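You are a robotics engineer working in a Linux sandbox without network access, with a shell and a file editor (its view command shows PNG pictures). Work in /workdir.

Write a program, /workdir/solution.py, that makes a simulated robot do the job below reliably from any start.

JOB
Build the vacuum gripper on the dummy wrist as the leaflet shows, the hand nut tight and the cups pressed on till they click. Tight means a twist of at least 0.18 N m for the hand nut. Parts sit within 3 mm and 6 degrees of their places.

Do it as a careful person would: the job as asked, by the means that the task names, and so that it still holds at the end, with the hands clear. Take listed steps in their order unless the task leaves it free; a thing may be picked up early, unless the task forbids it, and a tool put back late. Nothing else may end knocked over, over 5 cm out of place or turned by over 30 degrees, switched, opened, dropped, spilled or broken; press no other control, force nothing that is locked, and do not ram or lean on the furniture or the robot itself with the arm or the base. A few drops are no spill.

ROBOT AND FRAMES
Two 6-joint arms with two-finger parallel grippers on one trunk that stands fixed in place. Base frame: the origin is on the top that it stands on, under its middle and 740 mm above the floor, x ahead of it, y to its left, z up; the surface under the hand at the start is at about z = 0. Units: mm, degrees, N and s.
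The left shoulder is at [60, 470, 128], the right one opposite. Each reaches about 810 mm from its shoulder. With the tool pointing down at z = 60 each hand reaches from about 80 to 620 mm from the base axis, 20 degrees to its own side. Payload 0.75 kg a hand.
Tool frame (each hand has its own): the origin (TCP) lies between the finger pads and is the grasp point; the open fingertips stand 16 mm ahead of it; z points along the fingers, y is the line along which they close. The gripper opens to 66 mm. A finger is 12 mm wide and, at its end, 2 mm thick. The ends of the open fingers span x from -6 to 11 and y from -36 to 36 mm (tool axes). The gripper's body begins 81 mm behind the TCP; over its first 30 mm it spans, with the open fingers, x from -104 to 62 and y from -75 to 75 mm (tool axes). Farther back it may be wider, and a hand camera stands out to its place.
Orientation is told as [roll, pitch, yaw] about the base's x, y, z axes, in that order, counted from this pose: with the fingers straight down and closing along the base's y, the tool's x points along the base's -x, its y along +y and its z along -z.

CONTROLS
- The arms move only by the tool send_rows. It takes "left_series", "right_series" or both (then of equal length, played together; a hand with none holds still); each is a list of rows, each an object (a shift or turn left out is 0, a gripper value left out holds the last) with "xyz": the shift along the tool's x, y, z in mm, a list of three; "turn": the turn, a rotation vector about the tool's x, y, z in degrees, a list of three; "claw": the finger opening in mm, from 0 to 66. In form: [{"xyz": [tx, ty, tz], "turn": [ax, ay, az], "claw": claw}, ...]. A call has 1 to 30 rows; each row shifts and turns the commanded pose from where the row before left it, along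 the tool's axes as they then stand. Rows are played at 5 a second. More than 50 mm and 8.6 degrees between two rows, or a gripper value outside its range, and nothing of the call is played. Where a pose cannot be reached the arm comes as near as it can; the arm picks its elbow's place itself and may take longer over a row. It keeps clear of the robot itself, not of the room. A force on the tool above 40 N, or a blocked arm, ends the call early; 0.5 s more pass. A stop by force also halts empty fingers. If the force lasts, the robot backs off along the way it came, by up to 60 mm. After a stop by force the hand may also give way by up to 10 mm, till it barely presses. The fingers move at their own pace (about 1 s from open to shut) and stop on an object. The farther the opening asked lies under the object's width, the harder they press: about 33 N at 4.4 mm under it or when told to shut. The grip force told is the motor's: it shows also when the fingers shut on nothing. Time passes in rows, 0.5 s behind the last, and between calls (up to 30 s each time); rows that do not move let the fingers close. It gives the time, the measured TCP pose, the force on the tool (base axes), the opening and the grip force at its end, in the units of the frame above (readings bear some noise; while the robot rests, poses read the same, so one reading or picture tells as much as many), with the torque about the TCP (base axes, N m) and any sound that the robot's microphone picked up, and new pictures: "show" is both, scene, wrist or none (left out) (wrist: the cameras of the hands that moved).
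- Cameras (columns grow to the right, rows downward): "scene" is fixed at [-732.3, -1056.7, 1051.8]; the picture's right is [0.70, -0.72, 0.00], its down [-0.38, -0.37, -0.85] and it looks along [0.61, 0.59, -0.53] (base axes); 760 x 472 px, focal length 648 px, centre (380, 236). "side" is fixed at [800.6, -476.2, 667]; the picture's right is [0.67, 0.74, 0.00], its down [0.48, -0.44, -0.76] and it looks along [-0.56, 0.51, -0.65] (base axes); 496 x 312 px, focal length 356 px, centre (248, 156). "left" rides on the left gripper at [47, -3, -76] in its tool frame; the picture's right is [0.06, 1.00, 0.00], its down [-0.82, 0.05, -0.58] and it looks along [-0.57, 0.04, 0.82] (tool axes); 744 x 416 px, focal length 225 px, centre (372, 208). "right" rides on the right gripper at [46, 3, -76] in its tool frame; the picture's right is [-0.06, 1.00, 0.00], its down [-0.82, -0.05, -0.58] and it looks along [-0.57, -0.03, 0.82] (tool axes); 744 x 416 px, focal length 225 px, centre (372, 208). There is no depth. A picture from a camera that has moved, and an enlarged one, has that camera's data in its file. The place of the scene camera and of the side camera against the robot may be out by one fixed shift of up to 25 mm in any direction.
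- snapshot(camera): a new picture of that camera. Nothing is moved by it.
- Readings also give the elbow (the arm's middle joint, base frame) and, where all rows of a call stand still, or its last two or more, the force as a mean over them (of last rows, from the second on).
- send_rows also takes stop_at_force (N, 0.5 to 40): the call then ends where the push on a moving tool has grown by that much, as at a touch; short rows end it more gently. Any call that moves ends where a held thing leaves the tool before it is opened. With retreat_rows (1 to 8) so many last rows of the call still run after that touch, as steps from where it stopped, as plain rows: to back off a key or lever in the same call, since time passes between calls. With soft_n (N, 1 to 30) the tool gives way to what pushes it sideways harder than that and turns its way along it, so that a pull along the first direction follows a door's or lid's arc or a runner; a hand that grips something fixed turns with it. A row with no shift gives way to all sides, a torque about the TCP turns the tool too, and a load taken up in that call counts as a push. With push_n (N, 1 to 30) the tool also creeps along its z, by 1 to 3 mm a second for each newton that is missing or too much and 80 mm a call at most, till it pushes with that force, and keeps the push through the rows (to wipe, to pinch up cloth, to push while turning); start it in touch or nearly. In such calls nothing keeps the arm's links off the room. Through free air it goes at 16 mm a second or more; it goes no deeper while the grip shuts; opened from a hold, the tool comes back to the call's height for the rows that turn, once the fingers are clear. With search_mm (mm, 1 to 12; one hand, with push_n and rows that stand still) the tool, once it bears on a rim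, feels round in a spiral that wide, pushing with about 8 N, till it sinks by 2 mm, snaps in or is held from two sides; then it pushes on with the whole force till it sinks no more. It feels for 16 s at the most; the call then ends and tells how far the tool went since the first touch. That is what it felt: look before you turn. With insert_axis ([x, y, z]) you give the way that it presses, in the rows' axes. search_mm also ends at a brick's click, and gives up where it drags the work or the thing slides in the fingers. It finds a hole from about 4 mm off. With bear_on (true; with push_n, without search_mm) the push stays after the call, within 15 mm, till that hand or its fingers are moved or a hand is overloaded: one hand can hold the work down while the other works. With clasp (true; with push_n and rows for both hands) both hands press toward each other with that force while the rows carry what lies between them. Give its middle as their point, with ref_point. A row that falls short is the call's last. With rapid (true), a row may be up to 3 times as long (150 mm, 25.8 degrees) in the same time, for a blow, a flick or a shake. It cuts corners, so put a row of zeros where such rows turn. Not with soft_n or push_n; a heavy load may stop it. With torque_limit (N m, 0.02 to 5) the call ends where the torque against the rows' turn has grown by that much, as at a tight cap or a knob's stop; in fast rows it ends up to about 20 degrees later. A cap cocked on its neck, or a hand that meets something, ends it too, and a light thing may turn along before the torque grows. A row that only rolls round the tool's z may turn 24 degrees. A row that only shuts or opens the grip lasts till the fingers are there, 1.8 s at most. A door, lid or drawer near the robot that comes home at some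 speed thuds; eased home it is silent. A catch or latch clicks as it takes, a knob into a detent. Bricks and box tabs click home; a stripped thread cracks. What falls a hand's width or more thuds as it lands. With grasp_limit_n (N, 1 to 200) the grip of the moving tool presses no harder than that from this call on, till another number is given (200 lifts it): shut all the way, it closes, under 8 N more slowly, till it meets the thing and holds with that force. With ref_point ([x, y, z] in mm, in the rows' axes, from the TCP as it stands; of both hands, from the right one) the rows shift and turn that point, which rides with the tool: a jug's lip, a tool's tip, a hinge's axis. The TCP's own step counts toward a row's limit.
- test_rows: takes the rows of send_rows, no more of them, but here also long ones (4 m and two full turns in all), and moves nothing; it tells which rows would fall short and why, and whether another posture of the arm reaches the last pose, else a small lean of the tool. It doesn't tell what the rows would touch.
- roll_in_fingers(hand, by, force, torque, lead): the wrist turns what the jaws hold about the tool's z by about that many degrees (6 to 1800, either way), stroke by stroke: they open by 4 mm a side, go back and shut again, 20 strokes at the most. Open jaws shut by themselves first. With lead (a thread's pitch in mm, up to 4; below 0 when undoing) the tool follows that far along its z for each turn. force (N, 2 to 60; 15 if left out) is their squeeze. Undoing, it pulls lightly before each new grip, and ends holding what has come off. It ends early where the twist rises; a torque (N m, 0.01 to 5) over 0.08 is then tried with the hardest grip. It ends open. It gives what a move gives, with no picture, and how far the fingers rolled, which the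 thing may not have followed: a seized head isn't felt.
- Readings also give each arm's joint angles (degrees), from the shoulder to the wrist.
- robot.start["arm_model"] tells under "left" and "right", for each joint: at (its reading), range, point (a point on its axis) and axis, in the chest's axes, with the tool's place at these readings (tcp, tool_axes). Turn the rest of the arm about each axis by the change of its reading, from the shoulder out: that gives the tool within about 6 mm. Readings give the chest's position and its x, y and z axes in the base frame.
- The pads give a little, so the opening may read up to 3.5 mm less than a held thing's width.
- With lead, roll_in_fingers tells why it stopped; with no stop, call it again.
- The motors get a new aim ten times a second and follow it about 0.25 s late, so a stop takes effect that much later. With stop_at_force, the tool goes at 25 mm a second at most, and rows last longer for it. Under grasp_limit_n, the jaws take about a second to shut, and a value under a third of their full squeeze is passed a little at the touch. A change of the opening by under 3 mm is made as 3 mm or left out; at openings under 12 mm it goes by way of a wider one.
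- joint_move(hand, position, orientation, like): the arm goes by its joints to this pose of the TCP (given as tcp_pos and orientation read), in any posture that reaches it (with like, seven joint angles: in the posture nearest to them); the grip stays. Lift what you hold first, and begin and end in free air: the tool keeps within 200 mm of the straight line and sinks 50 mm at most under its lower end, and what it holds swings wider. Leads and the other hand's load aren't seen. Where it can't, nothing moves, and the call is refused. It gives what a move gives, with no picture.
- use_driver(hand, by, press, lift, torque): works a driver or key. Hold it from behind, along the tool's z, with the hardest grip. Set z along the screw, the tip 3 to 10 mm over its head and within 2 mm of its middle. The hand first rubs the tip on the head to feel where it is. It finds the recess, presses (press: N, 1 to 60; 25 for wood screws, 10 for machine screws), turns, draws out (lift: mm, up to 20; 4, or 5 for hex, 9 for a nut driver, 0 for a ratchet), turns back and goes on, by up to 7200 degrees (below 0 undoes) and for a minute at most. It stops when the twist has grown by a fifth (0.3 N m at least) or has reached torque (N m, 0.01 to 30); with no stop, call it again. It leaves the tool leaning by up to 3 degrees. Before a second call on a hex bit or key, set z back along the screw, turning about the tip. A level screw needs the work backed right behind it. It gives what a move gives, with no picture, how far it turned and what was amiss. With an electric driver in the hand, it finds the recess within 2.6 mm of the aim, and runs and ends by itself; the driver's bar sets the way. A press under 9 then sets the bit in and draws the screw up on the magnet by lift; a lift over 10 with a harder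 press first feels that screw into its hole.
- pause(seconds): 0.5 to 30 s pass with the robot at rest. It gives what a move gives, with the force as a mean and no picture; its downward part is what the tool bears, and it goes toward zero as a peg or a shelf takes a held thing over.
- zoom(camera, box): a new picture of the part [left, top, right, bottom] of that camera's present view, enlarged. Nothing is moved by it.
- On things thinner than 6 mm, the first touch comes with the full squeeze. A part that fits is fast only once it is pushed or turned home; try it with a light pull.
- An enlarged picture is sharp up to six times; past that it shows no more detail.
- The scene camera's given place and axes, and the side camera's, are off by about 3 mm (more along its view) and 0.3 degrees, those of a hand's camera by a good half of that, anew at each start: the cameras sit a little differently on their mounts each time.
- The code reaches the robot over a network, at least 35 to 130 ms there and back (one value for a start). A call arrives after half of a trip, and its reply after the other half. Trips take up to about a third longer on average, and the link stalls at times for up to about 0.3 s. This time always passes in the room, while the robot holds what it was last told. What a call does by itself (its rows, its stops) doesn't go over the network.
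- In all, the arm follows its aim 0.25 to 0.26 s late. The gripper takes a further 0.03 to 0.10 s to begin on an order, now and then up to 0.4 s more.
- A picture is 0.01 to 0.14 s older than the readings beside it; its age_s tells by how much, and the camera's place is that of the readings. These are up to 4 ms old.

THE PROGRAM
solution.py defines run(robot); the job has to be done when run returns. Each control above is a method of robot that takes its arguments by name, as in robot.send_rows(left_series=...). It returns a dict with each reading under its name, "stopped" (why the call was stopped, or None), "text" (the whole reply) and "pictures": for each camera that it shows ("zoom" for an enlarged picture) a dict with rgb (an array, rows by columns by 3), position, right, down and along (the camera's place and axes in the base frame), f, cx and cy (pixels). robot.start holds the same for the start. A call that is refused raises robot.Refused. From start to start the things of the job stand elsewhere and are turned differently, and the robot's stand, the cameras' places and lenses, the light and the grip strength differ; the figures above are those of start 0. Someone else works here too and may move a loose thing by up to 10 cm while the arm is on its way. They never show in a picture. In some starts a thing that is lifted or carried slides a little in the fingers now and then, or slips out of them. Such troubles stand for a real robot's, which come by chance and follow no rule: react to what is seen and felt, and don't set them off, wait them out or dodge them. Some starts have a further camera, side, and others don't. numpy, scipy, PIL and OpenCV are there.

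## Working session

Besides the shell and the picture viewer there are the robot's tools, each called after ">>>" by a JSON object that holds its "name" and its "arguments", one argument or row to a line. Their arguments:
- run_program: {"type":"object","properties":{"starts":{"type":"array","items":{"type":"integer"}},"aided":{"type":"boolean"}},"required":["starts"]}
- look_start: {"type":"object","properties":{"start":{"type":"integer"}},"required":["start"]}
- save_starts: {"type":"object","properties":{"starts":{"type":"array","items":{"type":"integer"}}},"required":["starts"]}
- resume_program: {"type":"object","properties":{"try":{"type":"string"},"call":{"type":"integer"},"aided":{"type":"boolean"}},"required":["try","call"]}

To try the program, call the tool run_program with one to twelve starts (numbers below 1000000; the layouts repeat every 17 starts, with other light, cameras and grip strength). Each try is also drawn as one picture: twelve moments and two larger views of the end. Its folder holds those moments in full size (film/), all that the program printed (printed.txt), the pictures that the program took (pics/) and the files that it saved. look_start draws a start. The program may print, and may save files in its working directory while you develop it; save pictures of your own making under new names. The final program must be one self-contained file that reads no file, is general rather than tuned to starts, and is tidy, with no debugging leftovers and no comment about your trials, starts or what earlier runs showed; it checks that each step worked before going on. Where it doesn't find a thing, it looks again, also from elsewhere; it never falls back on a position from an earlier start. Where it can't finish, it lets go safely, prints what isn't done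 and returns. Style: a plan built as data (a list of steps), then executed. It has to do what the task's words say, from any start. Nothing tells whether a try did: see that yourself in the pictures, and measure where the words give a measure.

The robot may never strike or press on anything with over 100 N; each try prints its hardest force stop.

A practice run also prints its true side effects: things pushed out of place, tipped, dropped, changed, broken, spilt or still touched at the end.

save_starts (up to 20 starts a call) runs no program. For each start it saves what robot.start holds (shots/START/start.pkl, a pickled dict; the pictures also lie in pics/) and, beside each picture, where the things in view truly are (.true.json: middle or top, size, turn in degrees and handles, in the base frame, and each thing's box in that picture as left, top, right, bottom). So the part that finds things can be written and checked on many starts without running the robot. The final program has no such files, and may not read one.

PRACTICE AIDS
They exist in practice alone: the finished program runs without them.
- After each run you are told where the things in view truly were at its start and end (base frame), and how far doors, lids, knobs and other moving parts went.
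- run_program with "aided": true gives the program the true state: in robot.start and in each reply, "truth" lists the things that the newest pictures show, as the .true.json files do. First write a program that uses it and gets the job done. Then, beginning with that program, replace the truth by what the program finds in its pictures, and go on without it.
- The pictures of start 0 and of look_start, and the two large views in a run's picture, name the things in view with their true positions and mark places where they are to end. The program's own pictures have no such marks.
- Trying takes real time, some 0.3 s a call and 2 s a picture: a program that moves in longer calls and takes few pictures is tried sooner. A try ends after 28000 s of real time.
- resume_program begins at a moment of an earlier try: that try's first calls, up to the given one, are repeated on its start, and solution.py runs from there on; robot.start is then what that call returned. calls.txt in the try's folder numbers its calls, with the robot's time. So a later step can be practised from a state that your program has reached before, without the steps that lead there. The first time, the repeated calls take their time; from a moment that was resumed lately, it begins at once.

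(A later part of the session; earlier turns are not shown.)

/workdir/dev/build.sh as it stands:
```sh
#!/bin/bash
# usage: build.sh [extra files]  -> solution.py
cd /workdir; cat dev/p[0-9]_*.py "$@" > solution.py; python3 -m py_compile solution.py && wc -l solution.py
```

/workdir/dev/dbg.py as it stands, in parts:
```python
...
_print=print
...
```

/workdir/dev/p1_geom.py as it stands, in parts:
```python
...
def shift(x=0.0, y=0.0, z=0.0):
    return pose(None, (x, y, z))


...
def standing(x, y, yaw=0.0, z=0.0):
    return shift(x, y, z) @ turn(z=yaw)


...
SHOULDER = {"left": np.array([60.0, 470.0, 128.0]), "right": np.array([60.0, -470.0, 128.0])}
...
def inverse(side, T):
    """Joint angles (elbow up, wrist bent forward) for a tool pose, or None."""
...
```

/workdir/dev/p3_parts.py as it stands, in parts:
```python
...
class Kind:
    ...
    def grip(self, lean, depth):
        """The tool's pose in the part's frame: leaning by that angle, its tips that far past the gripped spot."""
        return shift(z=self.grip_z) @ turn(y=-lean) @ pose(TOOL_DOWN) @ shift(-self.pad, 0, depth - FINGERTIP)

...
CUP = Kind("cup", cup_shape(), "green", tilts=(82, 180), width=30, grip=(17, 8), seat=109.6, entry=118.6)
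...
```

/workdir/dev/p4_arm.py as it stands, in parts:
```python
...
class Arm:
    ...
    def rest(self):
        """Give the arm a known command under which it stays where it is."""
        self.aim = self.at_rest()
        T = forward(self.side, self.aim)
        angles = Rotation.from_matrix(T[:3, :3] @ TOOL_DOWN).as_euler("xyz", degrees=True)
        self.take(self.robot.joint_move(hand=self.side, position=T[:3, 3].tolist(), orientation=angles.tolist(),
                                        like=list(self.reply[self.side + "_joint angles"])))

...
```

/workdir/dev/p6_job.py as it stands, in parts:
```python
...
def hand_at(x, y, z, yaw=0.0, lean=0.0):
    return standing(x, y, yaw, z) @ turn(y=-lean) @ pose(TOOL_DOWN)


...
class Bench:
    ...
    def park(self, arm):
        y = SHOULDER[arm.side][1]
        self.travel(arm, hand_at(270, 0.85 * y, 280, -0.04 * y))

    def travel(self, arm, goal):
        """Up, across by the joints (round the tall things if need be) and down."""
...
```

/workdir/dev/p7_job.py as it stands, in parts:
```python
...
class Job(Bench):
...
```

>>> {"name": "run_program", "arguments": {
  "starts": [221,222,223,224,225,226,231,234,236,237]
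}}

```text
start 221: the program ran to its end; ended at 963 s after 607 calls; force stops 0; side effects: none; picture: runs/035_start221/film.png
truly, at the start (base frame, mm): wrist adapter middle [412.0, 288.0, 8.0], turned 140.0 degrees; vacuum manifold middle [181.0, 36.0, 11.0], turned -58.0 degrees; cup stem middle [300.0, 116.0, 26.0], turned 91.0 degrees; cup stem middle [419.0, -260.0, 26.0], turned 11.0 degrees; cup stem middle [460.0, 18.0, 26.0], turned 150.0 degrees; cup stem middle [419.0, -360.0, 26.0], turned 84.0 degrees; clamp strip middle [328.0, 343.0, 18.0], turned -94.0 degrees; hand nut middle [201.0, 388.0, 9.0], turned -151.0 degrees; suction cup middle [430.0, 71.0, 12.0], turned 102.0 degrees; suction cup middle [140.0, -189.0, 12.0], turned -1.0 degrees; suction cup middle [362.0, -39.0, 12.0], turned -64.0 degrees; suction cup middle [433.0, -138.0, 12.0], turned -120.0 degrees; stem holder middle [355.0, -205.0, 9.0], turned -90.0 degrees; strip rest middle [328.0, 343.0, 7.0], turned -94.0 degrees; leaflet middle [600.0, 106.0, 133.0], turned -92.0 degrees
truly, at the end (base frame, mm): wrist adapter middle [305.0, 30.0, 50.0], turned 90.0 degrees; vacuum manifold middle [305.0, 30.0, 69.0], turned -91.0 degrees; cup stem middle [306.0, 117.0, 93.0], turned 104.0 degrees; cup stem middle [305.0, 77.0, 93.0], turned -16.0 degrees; cup stem middle [304.0, -57.0, 93.0], turned 105.0 degrees; cup stem middle [304.0, -17.0, 93.0], turned 134.0 degrees; clamp strip middle [305.0, 29.0, 88.0], turned -90.0 degrees; hand nut middle [305.0, 30.0, 101.0], turned -57.0 degrees; suction cup middle [306.0, 117.0, 122.0], turned 87.0 degrees; suction cup middle [305.0, 77.0, 122.0], turned -19.0 degrees; suction cup middle [304.0, -57.0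, 122.0], turned 70.0 degrees; suction cup middle [304.0, -17.0, 122.0], turned -116.0 degrees; strip rest middle [327.0, 343.0, 7.0], turned -94.0 degrees; stem holder middle [355.0, -205.0, 9.0], turned -90.0 degrees
[202] fit the stem at +47 mm: the stem has shifted in the fingers
[607] The vacuum gripper is built.

start 222: the program ran to its end; ended at 801 s after 520 calls; force stops 0; side effects: none; picture: runs/035_start222/film.png
truly, at the start (base frame, mm): wrist adapter middle [164.0, 85.0, 8.0], turned 65.0 degrees; vacuum manifold middle [430.0, 340.0, 11.0], turned -25.0 degrees; cup stem middle [159.0, -8.0, 26.0], turned 66.0 degrees; cup stem middle [219.0, -317.0, 26.0], turned -50.0 degrees; cup stem middle [416.0, -287.0, 26.0], turned 116.0 degrees; cup stem middle [260.0, -348.0, 26.0], turned -58.0 degrees; clamp strip middle [260.0, 257.0, 18.0], turned -93.0 degrees; hand nut middle [319.0, -119.0, 9.0], turned 153.0 degrees; suction cup middle [253.0, -172.0, 12.0], turned 145.0 degrees; suction cup middle [446.0, 59.0, 12.0], turned 28.0 degrees; suction cup middle [395.0, -60.0, 12.0], turned 108.0 degrees; suction cup middle [414.0, -116.0, 12.0], turned 171.0 degrees; stem holder middle [355.0, -255.0, 9.0], turned -90.0 degrees; strip rest middle [260.0, 257.0, 7.0], turned -93.0 degrees; leaflet middle [619.0, -11.0, 133.0], turned -86.0 degrees
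truly, at the end (base frame, mm): wrist adapter middle [305.0, -20.0, 50.0], turned 90.0 degrees; vacuum manifold middle [305.0, -20.0, 69.0], turned -89.0 degrees; cup stem middle [304.0, 67.0, 93.0], turned 77.0 degrees; cup stem middle [306.0, -67.0, 93.0], turned -39.0 degrees; cup stem middle [307.0, -107.0, 93.0], turned 144.0 degrees; cup stem middle [304.0, 27.0, 93.0], turned -22.0 degrees; clamp strip middle [306.0, -21.0, 88.0], turned -89.0 degrees; hand nut middle [305.0, -20.0, 101.0], turned -79.0 degrees; suction cup middle [306.0, -67.0, 122.0], turned 117.0 degrees; suction cup middle [304.0, 67.0, 122.0], turned 14.0 degrees; suction cup middle [307.0, -107.0, 122.0], turned -131.0 degrees; suction cup middle [304.0, 27.0, 122.0], turned 56.0 degrees; strip rest middle [260.0, 257.0, 7.0], turned -93.0 degrees; stem holder middle [355.0, -255.0, 9.0], turned -90.0 degrees
[93] fit the adapter: the adapter is no longer where it was
[520] The vacuum gripper is built.

start 223: the program ran to its end; ended at 818 s after 543 calls; force stops 0; side effects: none; picture: runs/035_start223/film.png
truly, at the start (base frame, mm): wrist adapter middle [121.0, 72.0, 8.0], turned -54.0 degrees; vacuum manifold middle [356.0, 200.0, 11.0], turned 94.0 degrees; cup stem middle [351.0, -248.0, 26.0], turned -167.0 degrees; cup stem middle [341.0, -153.0, 26.0], turned 10.0 degrees; cup stem middle [236.0, -284.0, 26.0], turned 100.0 degrees; cup stem middle [293.0, -218.0, 26.0], turned -45.0 degrees; clamp strip middle [235.0, 229.0, 18.0], turned -122.0 degrees; hand nut middle [135.0, -89.0, 9.0], turned 50.0 degrees; suction cup middle [190.0, -353.0, 12.0], turned -88.0 degrees; suction cup middle [115.0, -299.0, 12.0], turned -136.0 degrees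; suction cup middle [435.0, -238.0, 12.0], turned 32.0 degrees; suction cup middle [210.0, -224.0, 12.0], turned -55.0 degrees; stem holder middle [305.0, -355.0, 9.0], turned -90.0 degrees; leaflet middle [575.0, -163.0, 133.0], turned -90.0 degrees; strip rest middle [235.0, 229.0, 7.0], turned -122.0 degrees
truly, at the end (base frame, mm): wrist adapter middle [255.0, -120.0, 50.0], turned -90.0 degrees; vacuum manifold middle [255.0, -120.0, 69.0], turned -90.0 degrees; cup stem middle [255.0, -167.0, 93.0], turned -134.0 degrees; cup stem middle [255.0, -207.0, 93.0], turned 45.0 degrees; cup stem middle [254.0, -33.0, 93.0], turned 106.0 degrees; cup stem middle [254.0, -73.0, 93.0], turned -44.0 degrees; clamp strip middle [254.0, -120.0, 88.0], turned 90.0 degrees; hand nut middle [255.0, -120.0, 101.0], turned 163.0 degrees; suction cup middle [255.0, -207.0, 122.0], turned -76.0 degrees; suction cup middle [255.0, -167.0, 122.0], turned -180.0 degrees; suction cup middle [254.0, -73.0, 122.0], turned -28.0 degrees; suction cup middle [254.0, -33.0, 122.0], turned -22.0 degrees; stem holder middle [305.0, -355.0, 9.0], turned -90.0 degrees; strip rest middle [235.0, 229.0, 7.0], turned -122.0 degrees; leaflet middle [575.0, -163.0, 133.0], turned -90.0 degrees
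[543] The vacuum gripper is built.

start 224: the program ran to its end; ended at 728 s after 481 calls; force stops 0; side effects: none; picture: runs/035_start224/film.png
truly, at the start (base frame, mm): wrist adapter middle [387.0, 24.0, 8.0], turned 160.0 degrees; vacuum manifold middle [141.0, 168.0, 11.0], turned 80.0 degrees; cup stem middle [297.0, -461.0, 26.0], turned -101.0 degrees; cup stem middle [191.0, -202.0, 26.0], turned 11.0 degrees; cup stem middle [420.0, -171.0, 26.0], turned 93.0 degrees; cup stem middle [349.0, -169.0, 26.0], turned -92.0 degrees; clamp strip middle [302.0, 194.0, 18.0], turned -88.0 degrees; hand nut middle [251.0, 36.0, 9.0], turned 105.0 degrees; suction cup middle [229.0, -123.0, 12.0], turned -41.0 degrees; suction cup middle [218.0, -365.0, 12.0], turned 155.0 degrees; suction cup middle [456.0, -321.0, 12.0], turned -141.0 degrees; suction cup middle [332.0, -538.0, 12.0], turned -116.0 degrees; stem holder middle [355.0, -305.0, 9.0], turned -90.0 degrees; strip rest middle [302.0, 194.0, 7.0], turned -88.0 degrees; leaflet middle [597.0, 15.0, 133.0], turned -95.0 degrees
truly, at the end (base frame, mm): wrist adapter middle [305.0, -70.0, 50.0], turned 90.0 degrees; vacuum manifold middle [305.0, -70.0, 69.0], turned 91.0 degrees; cup stem middle [304.0, 17.0, 93.0], turned -45.0 degrees; cup stem middle [305.0, -23.0, 93.0], turned 16.0 degrees; cup stem middle [306.0, -117.0, 93.0], turned 106.0 degrees; cup stem middle [306.0, -157.0, 93.0], turned -15.0 degrees; clamp strip middle [305.0, -70.0, 88.0], turned -90.0 degrees; hand nut middle [305.0, -70.0, 101.0], turned 165.0 degrees; suction cup middle [306.0, -157.0, 122.0], turned -100.0 degrees; suction cup middle [306.0, -117.0, 122.0], turned -146.0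 degrees; suction cup middle [305.0, -23.0, 122.0], turned -66.0 degrees; suction cup middle [304.0, 17.0, 122.0], turned -41.0 degrees; stem holder middle [355.0, -305.0, 9.0], turned -90.0 degrees; strip rest middle [302.0, 194.0, 7.0], turned -88.0 degrees
[481] The vacuum gripper is built.

start 225: the program ran to its end; ended at 779 s after 517 calls; force stops 0; side effects: none; picture: runs/035_start225/film.png
truly, at the start (base frame, mm): wrist adapter middle [109.0, 48.0, 8.0], turned 179.0 degrees; vacuum manifold middle [383.0, 265.0, 11.0], turned 95.0 degrees; cup stem middle [224.0, -199.0, 26.0], turned 7.0 degrees; cup stem middle [459.0, -268.0, 26.0], turned 17.0 degrees; cup stem middle [439.0, -318.0, 26.0], turned 139.0 degrees; cup stem middle [411.0, -101.0, 26.0], turned -28.0 degrees; clamp strip middle [271.0, 303.0, 18.0], turned -85.0 degrees; hand nut middle [414.0, 36.0, 9.0], turned -141.0 degrees; suction cup middle [104.0, -305.0, 12.0], turned -174.0 degrees; suction cup middle [103.0, -236.0, 12.0], turned -108.0 degrees; suction cup middle [286.0, -431.0, 12.0], turned 2.0 degrees; suction cup middle [228.0, -430.0, 12.0], turned 158.0 degrees; stem holder middle [355.0, -305.0, 9.0], turned -90.0 degrees; strip rest middle [271.0, 303.0, 7.0], turned -85.0 degrees; leaflet middle [605.0, -41.0, 133.0], turned -88.0 degrees
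truly, at the end (base frame, mm): wrist adapter middle [305.0, -70.0, 50.0], turned -90.0 degrees; vacuum manifold middle [305.0, -70.0, 69.0], turned -91.0 degrees; cup stem middle [304.0, -117.0, 93.0], turned 13.0 degrees; cup stem middle [303.0, -157.0, 93.0], turned 36.0 degrees; cup stem middle [306.0, -24.0, 93.0], turned -166.0 degrees; clamp strip middle [305.0, -71.0, 88.0], turned 89.0 degrees; hand nut middle [305.0, -70.0, 101.0], turned -76.0 degrees; suction cup middle [303.0, -157.0, 122.0], turned 172.0 degrees; suction cup middle [306.0, -24.0, 122.0], turned -93.0 degrees; suction cup middle [307.0, 16.0, 122.0], turned 48.0 degrees; suction cup middle [304.0, -117.0, 122.0], turned -128.0 degrees; strip rest middle [272.0, 303.0, 7.0], turned -86.0 degrees; stem holder middle [355.0, -305.0, 9.0], turned -90.0 degrees
[456] fit the cup at -47 mm: the cup is no longer where it was
[463] fit the cup at -47 mm: the cup is no longer where it was
[517] The vacuum gripper is built.

start 226: the program ran to its end; ended at 729 s after 508 calls; force stops 0; side effects: none; picture: runs/035_start226/film.png
truly, at the start (base frame, mm): wrist adapter middle [281.0, 91.0, 8.0], turned -130.0 degrees; vacuum manifold middle [415.0, 216.0, 11.0], turned -173.0 degrees; cup stem middle [364.0, -239.0, 26.0], turned 132.0 degrees; cup stem middle [373.0, -173.0, 26.0], turned -24.0 degrees; cup stem middle [217.0, -397.0, 26.0], turned -146.0 degrees; cup stem middle [242.0, -236.0, 26.0], turned -59.0 degrees; clamp strip middle [215.0, 268.0, 18.0], turned -78.0 degrees; hand nut middle [278.0, -177.0, 9.0], turned 131.0 degrees; suction cup middle [378.0, 1.0, 12.0], turned -52.0 degrees; suction cup middle [396.0, -374.0, 12.0], turned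 -140.0 degrees; suction cup middle [85.0, -214.0, 12.0], turned 33.0 degrees; suction cup middle [384.0, -113.0, 12.0], turned 74.0 degrees; stem holder middle [305.0, -305.0, 9.0], turned -90.0 degrees; strip rest middle [215.0, 268.0, 7.0], turned -78.0 degrees; leaflet middle [564.0, -157.0, 133.0], turned -86.0 degrees
truly, at the end (base frame, mm): wrist adapter middle [255.0, -70.0, 50.0], turned 90.0 degrees; vacuum manifold middle [255.0, -70.0, 69.0], turned -89.0 degrees; cup stem middle [254.0, -23.0, 93.0], turned 167.0 degrees; cup stem middle [254.0, 17.0, 93.0], turned -14.0 degrees; cup stem middle [257.0, -157.0, 93.0], turned -145.0 degrees; cup stem middle [256.0, -117.0, 93.0], turned -44.0 degrees; clamp strip middle [256.0, -71.0, 88.0], turned -89.0 degrees; hand nut middle [255.0, -70.0, 101.0], turned -104.0 degrees; suction cup middle [257.0, -157.0, 122.0], turned -21.0 degrees; suction cup middle [254.0, 17.0, 122.0], turned -92.0 degrees; suction cup middle [256.0, -117.0, 122.0], turned 4.0 degrees; suction cup middle [254.0, -23.0, 122.0], turned 120.0 degrees; stem holder middle [305.0, -305.0, 9.0], turned -90.0 degrees; strip rest middle [215.0, 268.0, 7.0], turned -78.0 degrees; leaflet middle [564.0, -157.0, 133.0], turned -86.0 degrees
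[132] fit the manifold: the manifold is no longer where it was
[508] The vacuum gripper is built.

start 231: the program ran to its end; ended at 866 s after 514 calls; force stops 0; side effects: none; picture: runs/035_start231/film.png
truly, at the start (base frame, mm): wrist adapter middle [73.0, 321.0, 8.0], turned -12.0 degrees; vacuum manifold middle [361.0, 285.0, 11.0], turned -91.0 degrees; cup stem middle [224.0, 123.0, 26.0], turned -7.0 degrees; cup stem middle [254.0, -125.0, 26.0], turned 72.0 degrees; cup stem middle [389.0, -336.0, 26.0], turned -28.0 degrees; cup stem middle [61.0, -315.0, 26.0], turned -175.0 degrees; clamp strip middle [258.0, 307.0, 18.0], turned -89.0 degrees; hand nut middle [186.0, -40.0, 9.0], turned -109.0 degrees; suction cup middle [275.0, 104.0, 12.0], turned 10.0 degrees; suction cup middle [389.0, -224.0, 12.0], turned -56.0 degrees; suction cup middle [185.0, -215.0, 12.0], turned -130.0 degrees; suction cup middle [179.0, -441.0, 12.0], turned -36.0 degrees; strip rest middle [258.0, 307.0, 7.0], turned -89.0 degrees; leaflet middle [554.0, 17.0, 133.0], turned -85.0 degrees; stem holder middle [305.0, -255.0, 9.0], turned -90.0 degrees
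truly, at the end (base frame, mm): wrist adapter middle [255.0, -20.0, 50.0], turned -90.0 degrees; vacuum manifold middle [255.0, -20.0, 69.0], turned -91.0 degrees; cup stem middle [256.0, 67.0, 93.0], turned -15.0 degrees; cup stem middle [255.0, 27.0, 93.0], turned 87.0 degrees; cup stem middle [254.0, -67.0, 93.0], turned 20.0 degrees; cup stem middle [254.0, -107.0, 93.0], turned 166.0 degrees; clamp strip middle [255.0, -21.0, 88.0], turned -91.0 degrees; hand nut middle [255.0, -20.0, 101.0], turned 72.0 degrees; suction cup middle [256.0, 67.0, 122.0], turned 9.0 degrees; suction cup middle [255.0, 27.0, 122.0], turned 4.0 degrees; suction cup middle [254.0, -67.0, 122.0], turned -158.0 degrees; suction cup middle [179.0, -441.0, 12.0], turned -36.0 degrees; strip rest middle [259.0, 307.0, 7.0], turned -89.0 degrees; stem holder middle [305.0, -255.0, 9.0], turned -90.0 degrees
[146] fit the manifold: the manifold is no longer where it was
[491] fit the cup at -87 mm: the arm fell short of a pose
[495] fit the cup at -87 mm: the arm fell short of a pose
[499] fit the cup at -87 mm: the arm fell short of a pose
[503] fit the cup at -87 mm: the arm fell short of a pose
[507] fit the cup at -87 mm: the arm fell short of a pose
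[511] fit the cup at -87 mm: the arm fell short of a pose
[514] Not done: fit the cup at -87 mm

start 234: the program ran to its end; ended at 724 s after 491 calls; force stops 0; side effects: none; picture: runs/035_start234/film.png
truly, at the start (base frame, mm): wrist adapter middle [193.0, 11.0, 8.0], turned 166.0 degrees; vacuum manifold middle [463.0, 232.0, 11.0], turned 14.0 degrees; cup stem middle [245.0, -151.0, 26.0], turned -168.0 degrees; cup stem middle [374.0, -182.0, 26.0], turned 166.0 degrees; cup stem middle [319.0, -181.0, 26.0], turned -111.0 degrees; cup stem middle [168.0, -81.0, 26.0], turned 173.0 degrees; clamp strip middle [219.0, 194.0, 18.0], turned -117.0 degrees; hand nut middle [502.0, 320.0, 9.0], turned 128.0 degrees; suction cup middle [523.0, -356.0, 12.0], turned -111.0 degrees; suction cup middle [193.0, -262.0, 12.0], turned 26.0 degrees; suction cup middle [289.0, -395.0, 12.0], turned 52.0 degrees; suction cup middle [155.0, -207.0, 12.0], turned 57.0 degrees; strip rest middle [219.0, 194.0, 7.0], turned -117.0 degrees; stem holder middle [355.0, -305.0, 9.0], turned -90.0 degrees; leaflet middle [609.0, -89.0, 133.0], turned -75.0 degrees
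truly, at the end (base frame, mm): wrist adapter middle [305.0, -70.0, 50.0], turned -90.0 degrees; vacuum manifold middle [305.0, -70.0, 69.0], turned -89.0 degrees; cup stem middle [306.0, -157.0, 93.0], turned 73.0 degrees; cup stem middle [306.0, -117.0, 93.0], turned -178.0 degrees; cup stem middle [304.0, 17.0, 93.0], turned -162.0 degrees; clamp strip middle [306.0, -71.0, 88.0], turned 91.0 degrees; hand nut middle [305.0, -70.0, 101.0], turned 176.0 degrees; suction cup middle [306.0, -157.0, 122.0], turned -22.0 degrees; suction cup middle [304.0, -23.0, 122.0], turned 55.0 degrees; suction cup middle [304.0, 17.0, 122.0], turned 95.0 degrees; suction cup middle [306.0, -117.0, 122.0], turned 43.0 degrees; stem holder middle [355.0, -305.0, 9.0], turned -90.0 degrees; strip rest middle [219.0, 194.0, 7.0], turned -117.0 degrees
[491] The vacuum gripper is built.

start 236: the program ran to its end; ended at 859 s after 538 calls; force stops 1, the hardest at 48 N; side effects: none; picture: runs/035_start236/film.png
truly, at the start (base frame, mm): wrist adapter middle [179.0, 100.0, 8.0], turned -179.0 degrees; vacuum manifold middle [350.0, 232.0, 11.0], turned -57.0 degrees; cup stem middle [349.0, -337.0, 26.0], turned -93.0 degrees; cup stem middle [164.0, -246.0, 26.0], turned -141.0 degrees; cup stem middle [401.0, 13.0, 26.0], turned 5.0 degrees; cup stem middle [159.0, -178.0, 7.0], turned -66.0 degrees; clamp strip middle [111.0, 227.0, 18.0], turned -87.0 degrees; hand nut middle [251.0, 79.0, 9.0], turned 120.0 degrees; suction cup middle [391.0, -108.0, 12.0], turned 0.0 degrees; suction cup middle [114.0, -272.0, 12.0], turned 175.0 degrees; suction cup middle [117.0, -42.0, 12.0], turned 120.0 degrees; suction cup middle [322.0, -250.0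, 12.0], turned -49.0 degrees; stem holder middle [229.0, -231.0, 9.0], turned -96.0 degrees; leaflet middle [572.0, 26.0, 133.0], turned -80.0 degrees; strip rest middle [111.0, 227.0, 7.0], turned -87.0 degrees
truly, at the end (base frame, mm): wrist adapter middle [255.0, -20.0, 50.0], turned 90.0 degrees; vacuum manifold middle [255.0, -20.0, 69.0], turned -90.0 degrees; cup stem middle [255.0, 27.0, 93.0], turned -44.0 degrees; cup stem middle [256.0, -67.0, 93.0], turned -135.0 degrees; cup stem middle [254.0, 67.0, 93.0], turned 17.0 degrees; cup stem middle [256.0, -107.0, 93.0], turned -15.0 degrees; clamp strip middle [254.0, -20.0, 88.0], turned -89.0 degrees; hand nut middle [255.0, -20.0, 101.0], turned -175.0 degrees; suction cup middle [255.0, 27.0, 122.0], turned 46.0 degrees; suction cup middle [256.0, -67.0, 122.0], turned 163.0 degrees; suction cup middle [254.0, 67.0, 122.0], turned 119.0 degrees; suction cup middle [256.0, -107.0, 122.0], turned -3.0 degrees; stem holder middle [229.0, -231.0, 9.0], turned -96.0 degrees; strip rest middle [110.0, 228.0, 7.0], turned -87.0 degrees
[227] fit the stem at -87 mm: the stem was not gripped
[538] The vacuum gripper is built.

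start 237: the program ran to its end; ended at 748 s after 487 calls; force stops 0; side effects: none; picture: runs/035_start237/film.png
truly, at the start (base frame, mm): wrist adapter middle [37.0, 228.0, 8.0], turned 142.0 degrees; vacuum manifold middle [296.0, 213.0, 11.0], turned -175.0 degrees; cup stem middle [370.0, -247.0, 26.0], turned -175.0 degrees; cup stem middle [109.0, -210.0, 26.0], turned 32.0 degrees; cup stem middle [410.0, 113.0, 26.0], turned -102.0 degrees; cup stem middle [205.0, -133.0, 26.0], turned -133.0 degrees; clamp strip middle [259.0, 402.0, 18.0], turned -87.0 degrees; hand nut middle [80.0, 60.0, 9.0], turned 46.0 degrees; suction cup middle [338.0, 69.0, 12.0], turned -171.0 degrees; suction cup middle [157.0, 122.0, 12.0], turned 150.0 degrees; suction cup middle [208.0, -226.0, 12.0], turned 175.0 degrees; suction cup middle [58.0, -257.0, 12.0], turned -50.0 degrees; strip rest middle [259.0, 402.0, 7.0], turned -87.0 degrees; stem holder middle [305.0, -205.0, 9.0], turned -90.0 degrees
truly, at the end (base frame, mm): wrist adapter middle [255.0, 30.0, 50.0], turned 90.0 degrees; vacuum manifold middle [255.0, 30.0, 69.0], turned 90.0 degrees; cup stem middle [255.0, -17.0, 93.0], turned -135.0 degrees; cup stem middle [255.0, 77.0, 93.0], turned 45.0 degrees; cup stem middle [255.0, 117.0, 93.0], turned -108.0 degrees; cup stem middle [255.0, -57.0, 93.0], turned -119.0 degrees; clamp strip middle [256.0, 29.0, 88.0], turned -90.0 degrees; hand nut middle [255.0, 30.0, 101.0], turned -167.0 degrees; suction cup middle [255.0, 77.0, 122.0], turned 129.0 degrees; suction cup middle [255.0, 117.0, 122.0], turned -119.0 degrees; suction cup middle [255.0, -57.0, 122.0], turned -153.0 degrees; suction cup middle [255.0, -17.0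, 122.0], turned -80.0 degrees; strip rest middle [259.0, 402.0, 7.0], turned -87.0 degrees; stem holder middle [305.0, -205.0, 9.0], turned -90.0 degrees
[487] The vacuum gripper is built.
```

```bash
cd /workdir; dev/sm 035; W=260 dev/lg 035_start231 'STATE cup-87' 30; for r in runs/035*; do echo == $r; W=170 dev/lg $(basename $r) 'SKIP bear' 12 | grep -v "STATE\|obs"; done
```

```text
035_start221: takes 19 snaps 4 searches 2 tw 0.31 0.34  other:  lowfits 0
035_start222: takes 14 snaps 5 searches 2 tw 0.31 0.31  other:  lowfits 0
035_start223: takes 14 snaps 5 searches 4 tw 0.32 0.33  other:  lowfits 0
035_start224: takes 13 snaps 4 searches 2 tw 0.32 0.33  other:  lowfits 0
035_start225: takes 15 snaps 5 searches 2 tw 0.31 0.33  other:  lowfits 0
035_start226: takes 14 snaps 4 searches 1 tw 0.34 0.33  other:  lowfits 0
035_start231: takes 21 snaps 3 searches 0 tw 0.32 0.30  other:  lowfits 0
035_start234: takes 14 snaps 5 searches 1 tw 0.33 0.34  other:  lowfits 0
035_start236: takes 16 snaps 4 searches 3 tw 0.32 0.33  other:  lowfits 0
035_start237: takes 14 snaps 4 searches 3 tw 0.32 0.36  other:  lowfits 0
[488] STATE cup-87
[488] TAKE cup right slant 36 36 cost 11.6 room 1.5 (173.1 -447.4 -1.1 | -0.2 tilt 0.2) q [ 13. 1. 143. -1. 71. -1.] [ 32. 10. 129. 10. 75. 11.]
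[491] PRINT fit the cup at -87 mm: the arm fell short of a pose
[492] TAKE cup right slant 36 36 cost 14.6 room 1.5 (173.1 -447.4 -1.1 | -0.2 tilt 0.2) q [ 13. 1. 143. -1. 71. -1.] [ 32. 10. 129. 10. 75. 11.]
[495] PRINT fit the cup at -87 mm: the arm fell short of a pose
[496] TAKE cup right slant 36 36 cost 17.6 room 1.5 (173.1 -447.4 -1.1 | -0.2 tilt 0.2) q [ 13. 1. 143. -1. 71. -1.] [ 32. 10. 129. 10. 75. 11.]
[499] PRINT fit the cup at -87 mm: the arm fell short of a pose
[500] TAKE cup right slant 36 36 cost 20.6 room 1.5 (173.1 -447.4 -1.1 | -0.2 tilt 0.2) q [ 13. 1. 143. -1. 71. -1.] [ 32. 10. 129. 10. 75. 11.]
[503] PRINT fit the cup at -87 mm: the arm fell short of a pose
[504] TAKE cup right slant 36 36 cost 23.6 room 1.5 (173.1 -447.4 -1.1 | -0.2 tilt 0.2) q [ 13. 1. 143. -1. 71. -1.] [ 32. 10. 129. 10. 75. 11.]
[507] PRINT fit the cup at -87 mm: the arm fell short of a pose
[508] TAKE cup right slant 36 36 cost 26.6 room 1.5 (173.1 -447.4 -1.1 | -0.2 tilt 0.2) q [ 13. 1. 143. -1. 71. -1.] [ 32. 10. 129. 10. 75. 11.]
[511] PRINT fit the cup at -87 mm: the arm fell short of a pose
[511] STATE let_go
[512] STATE clear_the_hands
[514] PRINT Not done: fit the cup at -87 mm
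== runs/035_start221
[588] SKIP bear 
[592] fit cup score 0.87 n 102 (298.1 -58.4 111.7 | 89.0 tilt 0.6) moved [-0.2 -0.4 2.1 -0.4 0.4 -0.4]
[596] settled in 0 off [-0.31 -0.01 5.01 0.15 0.02 0. ] F [-0.6 -0.1 1.3] gap 13.9
[600] lowered 2(-0.2,0.3) -1(0.1,0.3) -1(0.3,0.6) -1(0.4,0.9) F [-1.3 -1.7 15.3] tilt 179.5
[601] {} t 953.7 heard: snap
[601] bear 16 off [-0.37 -0.39 -0.91 -0.17 -0.37 0.23] F [ 0. 0.4 18.9] gap 13.9
[605] fit cup score 0.86 n 100 (298.2 -58.3 110.3 | 89.3 tilt 0.6) moved [-0.1 -0.5 0.7 -0.5 0.4 -0.1]
[607] PRINT The vacuum gripper is built.
== runs/035_start222
[514] SKIP bear heard: snap
[518] fit cup score 0.86 n 100 (313.1 -106.0 109.9 | 91.3 tilt 0.1) moved [-0.1 -0.6 0.3 -0. -0.1 -0.1]
[520] PRINT The vacuum gripper is built.
== runs/035_start223
[537] SKIP bear heard: snap
[541] fit cup score 0.87 n 101 (260.8 -208.6 110.6 | 89.1 tilt 0.3) moved [ 0.6 -0.4 1. -0.2 -0.3 -0.4]
[543] PRINT The vacuum gripper is built.
== runs/035_start224
[463] SKIP bear 
[467] fit cup score 0.87 n 104 (306.3 -159.4 111.4 | 89.8 tilt 0.9) moved [ 0.6 -0.5 1.8 -0.6 0.7 -0.4]
[471] settled in 0 off [-0.19 -0.2 4.23 -0.14 -0.02 -0.02] F [1.6 0.3 2.1] gap 13.7
[474] lowered 1(0.6,0.1) 1(0.6,0.1) 1(0.6,0.1) F [-1.7 -1. 17.1] tilt 179.2
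[475] {} t 718.9 heard: snap
[475] bear 16 off [ 0.4 -0.58 -1.2 0.26 -0.32 -0.02] F [ 0.2 1. 18.7] gap 13.7
[479] fit cup score 0.87 n 102 (306.2 -159.6 109.9 | 90.2 tilt 0.1) moved [ 0.3 -0.3 0.3 -0.1 -0.1 -0. ]
[481] PRINT The vacuum gripper is built.
== runs/035_start225
[511] SKIP bear heard: snap
[515] fit cup score 0.85 n 101 (306.4 -153.5 110.3 | 89.9 tilt 0.8) moved [ 0.5 -0.1 0.7 -0.7 -0.3 0. ]
[517] PRINT The vacuum gripper is built.
== runs/035_start226
[490] SKIP bear 
[494] fit cup score 0.87 n 103 (264.6 -157.2 111.1 | 90.9 tilt 0.6) moved [ 0.2 -0.1 1.5 -0.1 0.6 0. ]
[498] settled in 0 off [ 0.6 0.54 4.54 0.11 -0.08 -0.04] F [0.5 0. 2.1] gap 13.6
[501] lowered 1(-0.0,0.3) 1(0.2,0.6) 1(0.2,0.7) F [-2.1 -2.7 17.3] tilt 179.2
[502] {} t 720.2 heard: snap
[502] bear 16 off [-0.09 -0.13 -1.01 0.51 0.01 -0.18] F [ 0.8 -1.5 20.1] gap 13.6
[506] fit cup score 0.85 n 102 (264.3 -157.3 110.0 | 90.9 tilt 0.3) moved [0.1 0.1 0.4 0.2 0.2 0. ]
[508] PRINT The vacuum gripper is built.
== runs/035_start231
== runs/035_start234
[485] SKIP bear heard: snap
[489] fit cup score 0.87 n 103 (303.2 -157.1 110.1 | 90.2 tilt 0.7) moved [-0.8 -0.4 0.5 -0.1 0.7 -0.1]
[491] PRINT The vacuum gripper is built.
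== runs/035_start236
[520] SKIP bear 
[521] {} t 838.9 stops so far: 1, the hardest at 48 N
[522] {} t 839.8 stops so far: 1, the hardest at 48 N
[523] {} t 842.0 stops so far: 1, the hardest at 48 N
[524] fit cup score 0.86 n 102 (256.9 -103.0 111.5 | 91.6 tilt 0.3) moved [-0.5 0.1 1.9 -0. 0.3 0. ]
[525] {} t 843.5 stops so far: 1, the hardest at 48 N
[526] {} t 844.5 stops so far: 1, the hardest at 48 N
[527] {} t 845.4 stops so far: 1, the hardest at 48 N
[528] {} t 846.4 stops so far: 1, the hardest at 48 N
[528] settled in 0 off [-0.31 -0.37 4.54 0.14 -0.01 -0.05] F [1.1 0.8 2.5] gap 13.9
[529] {} t 847.2 stops so far: 1, the hardest at 48 N
[530] {} t 848.0 stops so far: 1, the hardest at 48 N
== runs/035_start237
[469] SKIP bear 
[473] fit cup score 0.87 n 102 (258.2 -57.4 111.6 | 90.1 tilt 0.5) moved [ 0.2 -0.8 2. -0.1 0.5 -0.1]
[477] settled in 0 off [ 0.89 0.61 4.54 0.3 -0.14 0.05] F [0.5 0.5 3. ] gap 14.2
[480] lowered 1(0.1,0.4) 0(0.2,0.9) 0(0.3,1.1) F [ 0. -1.5 15.8] tilt 179.4
[481] {} t 739.2 heard: snap
[481] bear 16 off [-0.37 0.28 -0.9 0.21 -0.34 0.28] F [-2.3 -3. 18.2] gap 14.2
[485] fit cup score 0.86 n 101 (258.2 -57.6 110.4 | 90.1 tilt 0.6) moved [-0.1 -0.7 0.8 -0.3 0.5 -0.1]
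[487] PRINT The vacuum gripper is built.
```

```bash
cd /workdir; grep -n -m3 "stops so far" runs/035_start236/log.txt | cut -c1-250; n=$(grep -n -m1 "stops so far" runs/035_start236/log.txt | cut -d: -f1); sed -n "$((n-12)),$((n+40))p" runs/035_start236/log.txt | grep -v '{} t [0-9.]* stops so far' | sed 's/ sd .*//' | cut -c1-220; sed -n 486,496p runs/035_start231/calls.txt
```

```text
149:[227]    send_rows {} t 355.2 stops so far: 1, the hardest at 48 N / stopped in row 1 (right hand): the force on the tool passed its limit at 48 N (the readings are from after the stop) [cmd=meas]
151:[228]    joint_move {'hand': 'right', 'like': [70.9, 4.0, 0.0, 129.5, 2.1, 47.4, -99.6]} t 356.0 stops so far: 1, the hardest at 48 N
152:[229]    send_rows {} t 356.9 stops so far: 1, the hardest at 48 N
[199]    settled in 0 off [-0.67 -0.52  0.69 -0.09  0.18 -0.32] F [0.1 1.3 2.1] lag [ 0.23 -0.08 -0.19 -0.15  0.69  0.38] gap 24.5
[201]    gap 8.4
[203]    fit stem score 0.79 n 92 (256.6 -62.4 98.0 | 61.0 tilt 0.8) moved [ 1.1 -0.1  0.3  0.1  0.7  0. ]
[204]    fit build score 0.93 n 241 (254.2 -16.2 -0.9 | 91.1 tilt 0.2) moved [-0.3  1.  -0.9  0.2  0.   0.3]
[204]    obs right ok chi 0.8 tool moved [0.6 0.1 0.9] dq [ 2.7  0.8 -1.3 -3.9 -2.1 -3. ] cam [ 1.6  0.9 -1.1] wrist [255.3 -15.9  90.8]
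[208]    settled in 0 off [-0.01 -0.34 15.36  0.14 -0.07 -0.17] F [0.5 1.7 1.1] lag [-0.11  0.13  0.17 -0.32  0.14  0.04] gap 8.4
[215]    lowered 12(-0.1,0.7) 8(0.6,0.3) 5(0.3,0.3) 2(0.3,0.0) -1(0.6,0.1) -1(0.7,0.4) -1(1.1,0.9) F [-0.7 -2.2 13.8] tilt 0.6
[219]    fit stem score 0.84 n 162 (255.8 -62.8 69.0 | 90.8 tilt 0.3) moved [ 0.1  0.2  0.4 -0.1 -0.3 -0. ]
[219] STATE stem-87
[219] TAKE stem right slant 1 1 cost 0.8 room 40.7 (185.9 -179.7 3.1 | -5.5 tilt 100.6) q [  73.    7.  128.   -1.   45. -101.] [ 77.  11. 119.   0.  49. -14.]
[223]    fit stem score 0.85 n 258 (186.2 -176.9 8.7 | 2.7 tilt 100.1) moved [-5.6 -2.7 -1.1  0.3 -0.4 -1.5]
[226]    settled in 0 off [-0.18  0.66  4.88  0.17 -0.09  0.14] F [-2.2 -4.8 20.6] lag [ 0.32 -0.63 -0.39 -0.37  1.22 -0.18] gap 25.1
[227] PRINT fit the stem at -87 mm: the stem was not gripped
[228]    joint_move {'hand': 'right', 'like': [70.9, 4.0, 0.0, 129.5, 2.1, 47.4, -99.6]} t 356.0 stops so far: 1, the hardest at 48 N
[233]    fit stem score 0.27 n 202 (176.3 -181.1 -1.4 | -0.7 tilt 1.1) moved [10.8  2.2 -1.4 -0.6 -0.9 -0.7]
[233]    fit stem score 0.88 n 281 (189.0 -179.4 8.0 | -7.0 tilt 99.0) moved [  -3.9    0.2   46.2 -172.2    0.3  -27.3]
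[233] TAKE stem right slant 0 0 cost 1.5 room 27.6 (189.0 -179.4 8.0 | -7.0 tilt 99.0) q [ 71.   7. 127.  -0.  47.  77.] [ 77.  11. 120.   0.  49. 167.]
[236]    fit stem score 0.84 n 275 (189.5 -179.5 8.9 | -7.2 tilt 98.4) moved [-0.8  0.  -0.7 -0.1 -0.6  0. ]
[239]    settled in 0 off [ 0.09  0.72  3.55  0.22 -0.13 -0.02] F [-2.2 -4.  19.4] lag [-0.16 -0.46 -0.32  0.06  1.01 -0.11] gap 22.9
[241]    gap 8.4
[244]    fit stem score 0.69 n 102 (139.4 -166.4 36.4 | 84.5 tilt 99.0) moved [-0.7  0.1 -1.6 -0.  -0.   1. ]
[245]    fit stem score 0.69 n 103 (139.6 -165.3 36.7 | 91.1 tilt 98.7) moved [-32.3   0.3  26.    0.   80.3   0. ]
[247]    settled in 0 off [-0.45  0.6   4.41  0.41 -0.16  0.  ] F [ 0.5 -0.1  1.9] lag [-0.05 -0.02  0.17  0.1  -0.02 -0.05] gap 8.4
[249]    lowered -1(-0.4,-0.4) -2(-0.2,-0.2) F [-0.8 -4.6 17.4] tilt 98.8
[253]    fit stem score 0.82 n 275 (139.6 -164.8 9.3 | -90.5 tilt 98.7) moved [ 2.   0.1  0.4  0.  -0.3  0.1]
[253] TAKE stem right slant 39 59 cost 10.5 room 4.4 (139.6 -164.8 9.3 | -90.5 tilt 98.7) q [80. 37. 86. -6. 96. -8.] [105.  25. 116. -48.  83. 147.]
[257]    fit stem score 0.84 n 257 (139.6 -164.9 6.9 | -90.5 tilt 98.3) moved [ 2.4  0.   0.3  0.1 -0.3  0. ]
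486 729.1 s send_rows
487 731.3 s send_rows
488 731.4 s zoom
489 748.3 s send_rows
490 753.7 s send_rows
491 754.5 s joint_move
492 755.3 s joint_move
493 772.9 s send_rows
494 773.9 s send_rows
495 774.7 s joint_move
496 775.5 s joint_move
```

```bash
cd /workdir; cat > dev/t_probe.py <<'E'
import re
def run(robot):
    job=Job(robot)
    for arm in job.arms: job.park(arm); arm.rest()
    arm=job.arms[1]
    job.travel(arm,hand_at(260,-430,190,10,-30))
    out=[]
    for r in (108,115,122,130):
      for lean in (20,28,36,44):
        line=[]
        for h in (0,20,40,70,110,160):
            at=SHOULDER['right']*(1,1,0)+r*np.array([math.cos(.22),math.sin(.22),0])
            T=standing(*at[:2],12.6)@CUP.grip(-lean,8)
            if T[0,2]>0: T=standing(*at[:2],12.6+180)@CUP.grip(lean,8)
            T=shift(z=h)@T; q=inverse('right',T)
            rows=arm.rows([q],4.0)
            txt=robot.test_rows(right_series=rows)['text']
            out.append((r,lean,h,q,T,txt))
            m=re.findall(r'short by ([\d.]+)',txt)
            line.append('ok' if 'fall short' not in txt else 'x'+'/'.join(m))
        _print(r,lean,q.round(0),line)
    for o in out:
        if 'fall short' in o[5]: _print(o[:3],o[5][:400]); break
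    pickle.dump(out,open('probe.pkl','wb'))
E
dev/build.sh dev/dbg.py dev/t_probe.py
```

```text
1913 solution.py
```

>>> {"name": "resume_program", "arguments": {
  "try": "035_start231",
  "call": 1
}}

```text
start 231: the program crashed; ended at 3 s after 0 calls; force stops 0; side effects: none; picture: runs/036_start231/film.png
truly, at the start (base frame, mm): wrist adapter middle [73.0, 321.0, 8.0], turned -12.0 degrees; vacuum manifold middle [361.0, 285.0, 11.0], turned -91.0 degrees; cup stem middle [224.0, 123.0, 26.0], turned -7.0 degrees; cup stem middle [254.0, -125.0, 26.0], turned 72.0 degrees; cup stem middle [389.0, -336.0, 26.0], turned -28.0 degrees; cup stem middle [61.0, -315.0, 26.0], turned -175.0 degrees; clamp strip middle [258.0, 307.0, 18.0], turned -89.0 degrees; hand nut middle [186.0, -40.0, 9.0], turned -109.0 degrees; suction cup middle [275.0, 104.0, 12.0], turned 10.0 degrees; suction cup middle [389.0, -224.0, 12.0], turned -56.0 degrees; suction cup middle [185.0, -215.0, 12.0], turned -130.0 degrees; suction cup middle [179.0, -441.0, 12.0], turned -36.0 degrees; strip rest middle [258.0, 307.0, 7.0], turned -89.0 degrees; leaflet middle [554.0, 17.0, 133.0], turned -85.0 degrees; stem holder middle [305.0, -255.0, 9.0], turned -90.0 degrees
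truly, at the end (base frame, mm): wrist adapter middle [73.0, 321.0, 8.0], turned -12.0 degrees; vacuum manifold middle [361.0, 285.0, 11.0], turned -91.0 degrees; cup stem middle [224.0, 123.0, 26.0], turned -7.0 degrees; cup stem middle [254.0, -125.0, 26.0], turned 72.0 degrees; cup stem middle [389.0, -336.0, 26.0], turned -28.0 degrees; cup stem middle [61.0, -315.0, 26.0], turned -175.0 degrees; clamp strip middle [258.0, 307.0, 18.0], turned -89.0 degrees; hand nut middle [186.0, -40.0, 9.0], turned -109.0 degrees; suction cup middle [275.0, 104.0, 12.0], turned 10.0 degrees; suction cup middle [389.0, -224.0, 12.0], turned -56.0 degrees; suction cup middle [185.0, -215.0, 12.0], turned -130.0 degrees; suction cup middle [179.0, -441.0, 12.0], turned -36.0 degrees; strip rest middle [258.0, 307.0, 7.0], turned -89.0 degrees; leaflet middle [554.0, 17.0, 133.0], turned -85.0 degrees; stem holder middle [305.0, -255.0, 9.0], turned -90.0 degrees
Traceback (most recent call last):
  File "solution.py", line 1892, in run
    job=Job(robot)
  File "solution.py", line 1041, in __init__
    self.arms = [Arm(robot, side, self.reckoning) for side in ("left", "right")]
                 ~~~^^^^^^^^^^^^^^^^^^^^^^^^^^^^^
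  File "solution.py", line 690, in __init__
    view = View(robot.start["pictures"][side])
                ~~~~~~~~~~~~~~~~~~~~~~~^^^^^^
KeyError: 'left'
```

>>> {"name": "run_program", "arguments": {
  "starts": [231]
}}

```text
start 231: the program ran to its end; ended at 18 s after 101 calls; force stops 0; side effects: none; picture: runs/037_start231/film.png
truly, at the start (base frame, mm): wrist adapter middle [73.0, 321.0, 8.0], turned -12.0 degrees; vacuum manifold middle [361.0, 285.0, 11.0], turned -91.0 degrees; cup stem middle [224.0, 123.0, 26.0], turned -7.0 degrees; cup stem middle [254.0, -125.0, 26.0], turned 72.0 degrees; cup stem middle [389.0, -336.0, 26.0], turned -28.0 degrees; cup stem middle [61.0, -315.0, 26.0], turned -175.0 degrees; clamp strip middle [258.0, 307.0, 18.0], turned -89.0 degrees; hand nut middle [186.0, -40.0, 9.0], turned -109.0 degrees; suction cup middle [275.0, 104.0, 12.0], turned 10.0 degrees; suction cup middle [389.0, -224.0, 12.0], turned -56.0 degrees; suction cup middle [185.0, -215.0, 12.0], turned -130.0 degrees; suction cup middle [179.0, -441.0, 12.0], turned -36.0 degrees; strip rest middle [258.0, 307.0, 7.0], turned -89.0 degrees; leaflet middle [554.0, 17.0, 133.0], turned -85.0 degrees; stem holder middle [305.0, -255.0, 9.0], turned -90.0 degrees
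truly, at the end (base frame, mm): wrist adapter middle [73.0, 321.0, 8.0], turned -12.0 degrees; vacuum manifold middle [361.0, 285.0, 11.0], turned -91.0 degrees; cup stem middle [224.0, 123.0, 26.0], turned -7.0 degrees; cup stem middle [254.0, -125.0, 26.0], turned 72.0 degrees; cup stem middle [389.0, -336.0, 26.0], turned -28.0 degrees; cup stem middle [61.0, -315.0, 26.0], turned -175.0 degrees; clamp strip middle [258.0, 307.0, 18.0], turned -89.0 degrees; hand nut middle [186.0, -40.0, 9.0], turned -109.0 degrees; suction cup middle [275.0, 104.0, 12.0], turned 10.0 degrees; suction cup middle [389.0, -224.0, 12.0], turned -56.0 degrees; suction cup middle [185.0, -215.0, 12.0], turned -130.0 degrees; suction cup middle [179.0, -441.0, 12.0], turned -36.0 degrees; stem holder middle [305.0, -255.0, 9.0], turned -90.0 degrees; strip rest middle [258.0, 307.0, 7.0], turned -89.0 degrees
108 20 [ 13. -34. 131.   0. 102.   0.] ['x21.0', 'x24.0', 'x24.0', 'x9.0', 'ok', 'ok']
108 28 [ 13. -28. 130.   0. 106.   0.] ['x21.0', 'x24.0', 'x24.0', 'x9.0', 'ok', 'ok']
108 36 [ 13. -22. 128.   0. 109.   0.] ['x19.0', 'x24.0', 'x23.0', 'x10.0', 'ok', 'ok']
108 44 [ 13. -16. 127.   0. 113.   0.] ['x25.0', 'x31.0', 'x28.0', 'x10.0', 'ok', 'ok']
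115 20 [ 13. -32. 130.   0. 102.   0.] ['x6.0', 'x13.0', 'x13.0', 'x5.0', 'ok', 'ok']
115 28 [ 13. -26. 129.   0. 106.   0.] ['ok', 'x13.0', 'x13.0', 'x5.0', 'ok', 'ok']
115 36 [ 13. -20. 127.   0. 109.   0.] ['ok', 'x15.0', 'x13.0', 'x5.0', 'ok', 'ok']
115 44 [ 13. -15. 126.   0. 113.   0.] ['ok', 'x19.0', 'x17.0', 'x5.0', 'ok', 'ok']
122 20 [ 13. -31. 129.   0. 101.   0.] ['ok', 'ok', 'ok', 'ok', 'ok', 'ok']
122 28 [ 13. -25. 127.   0. 105.   0.] ['ok', 'ok', 'ok', 'ok', 'ok', 'ok']
122 36 [ 13. -19. 126.   0. 109.   0.] ['ok', 'ok', 'x5.0', 'ok', 'ok', 'ok']
122 44 [ 13. -13. 125.   0. 113.   0.] ['ok', 'x5.0', 'x5.0', 'ok', 'ok', 'ok']
130 20 [ 13. -29. 128.   0. 101.   0.] ['ok', 'ok', 'ok', 'ok', 'ok', 'ok']
130 28 [ 13. -23. 126.   0. 105.   0.] ['ok', 'ok', 'ok', 'ok', 'ok', 'ok']
130 36 [ 13. -17. 125.   0. 109.   0.] ['ok', 'ok', 'ok', 'ok', 'ok', 'ok']
130 44 [ 13. -12. 123.   0. 113.   0.] ['ok', 'ok', 'ok', 'ok', 'ok', 'ok']
(108, 20, 0) right hand would fall short: row 2 (row 2: the arm would meet the robot's body; short by 21.0 mm and 1.0 degrees; no clear posture reaches the last pose from here)
```

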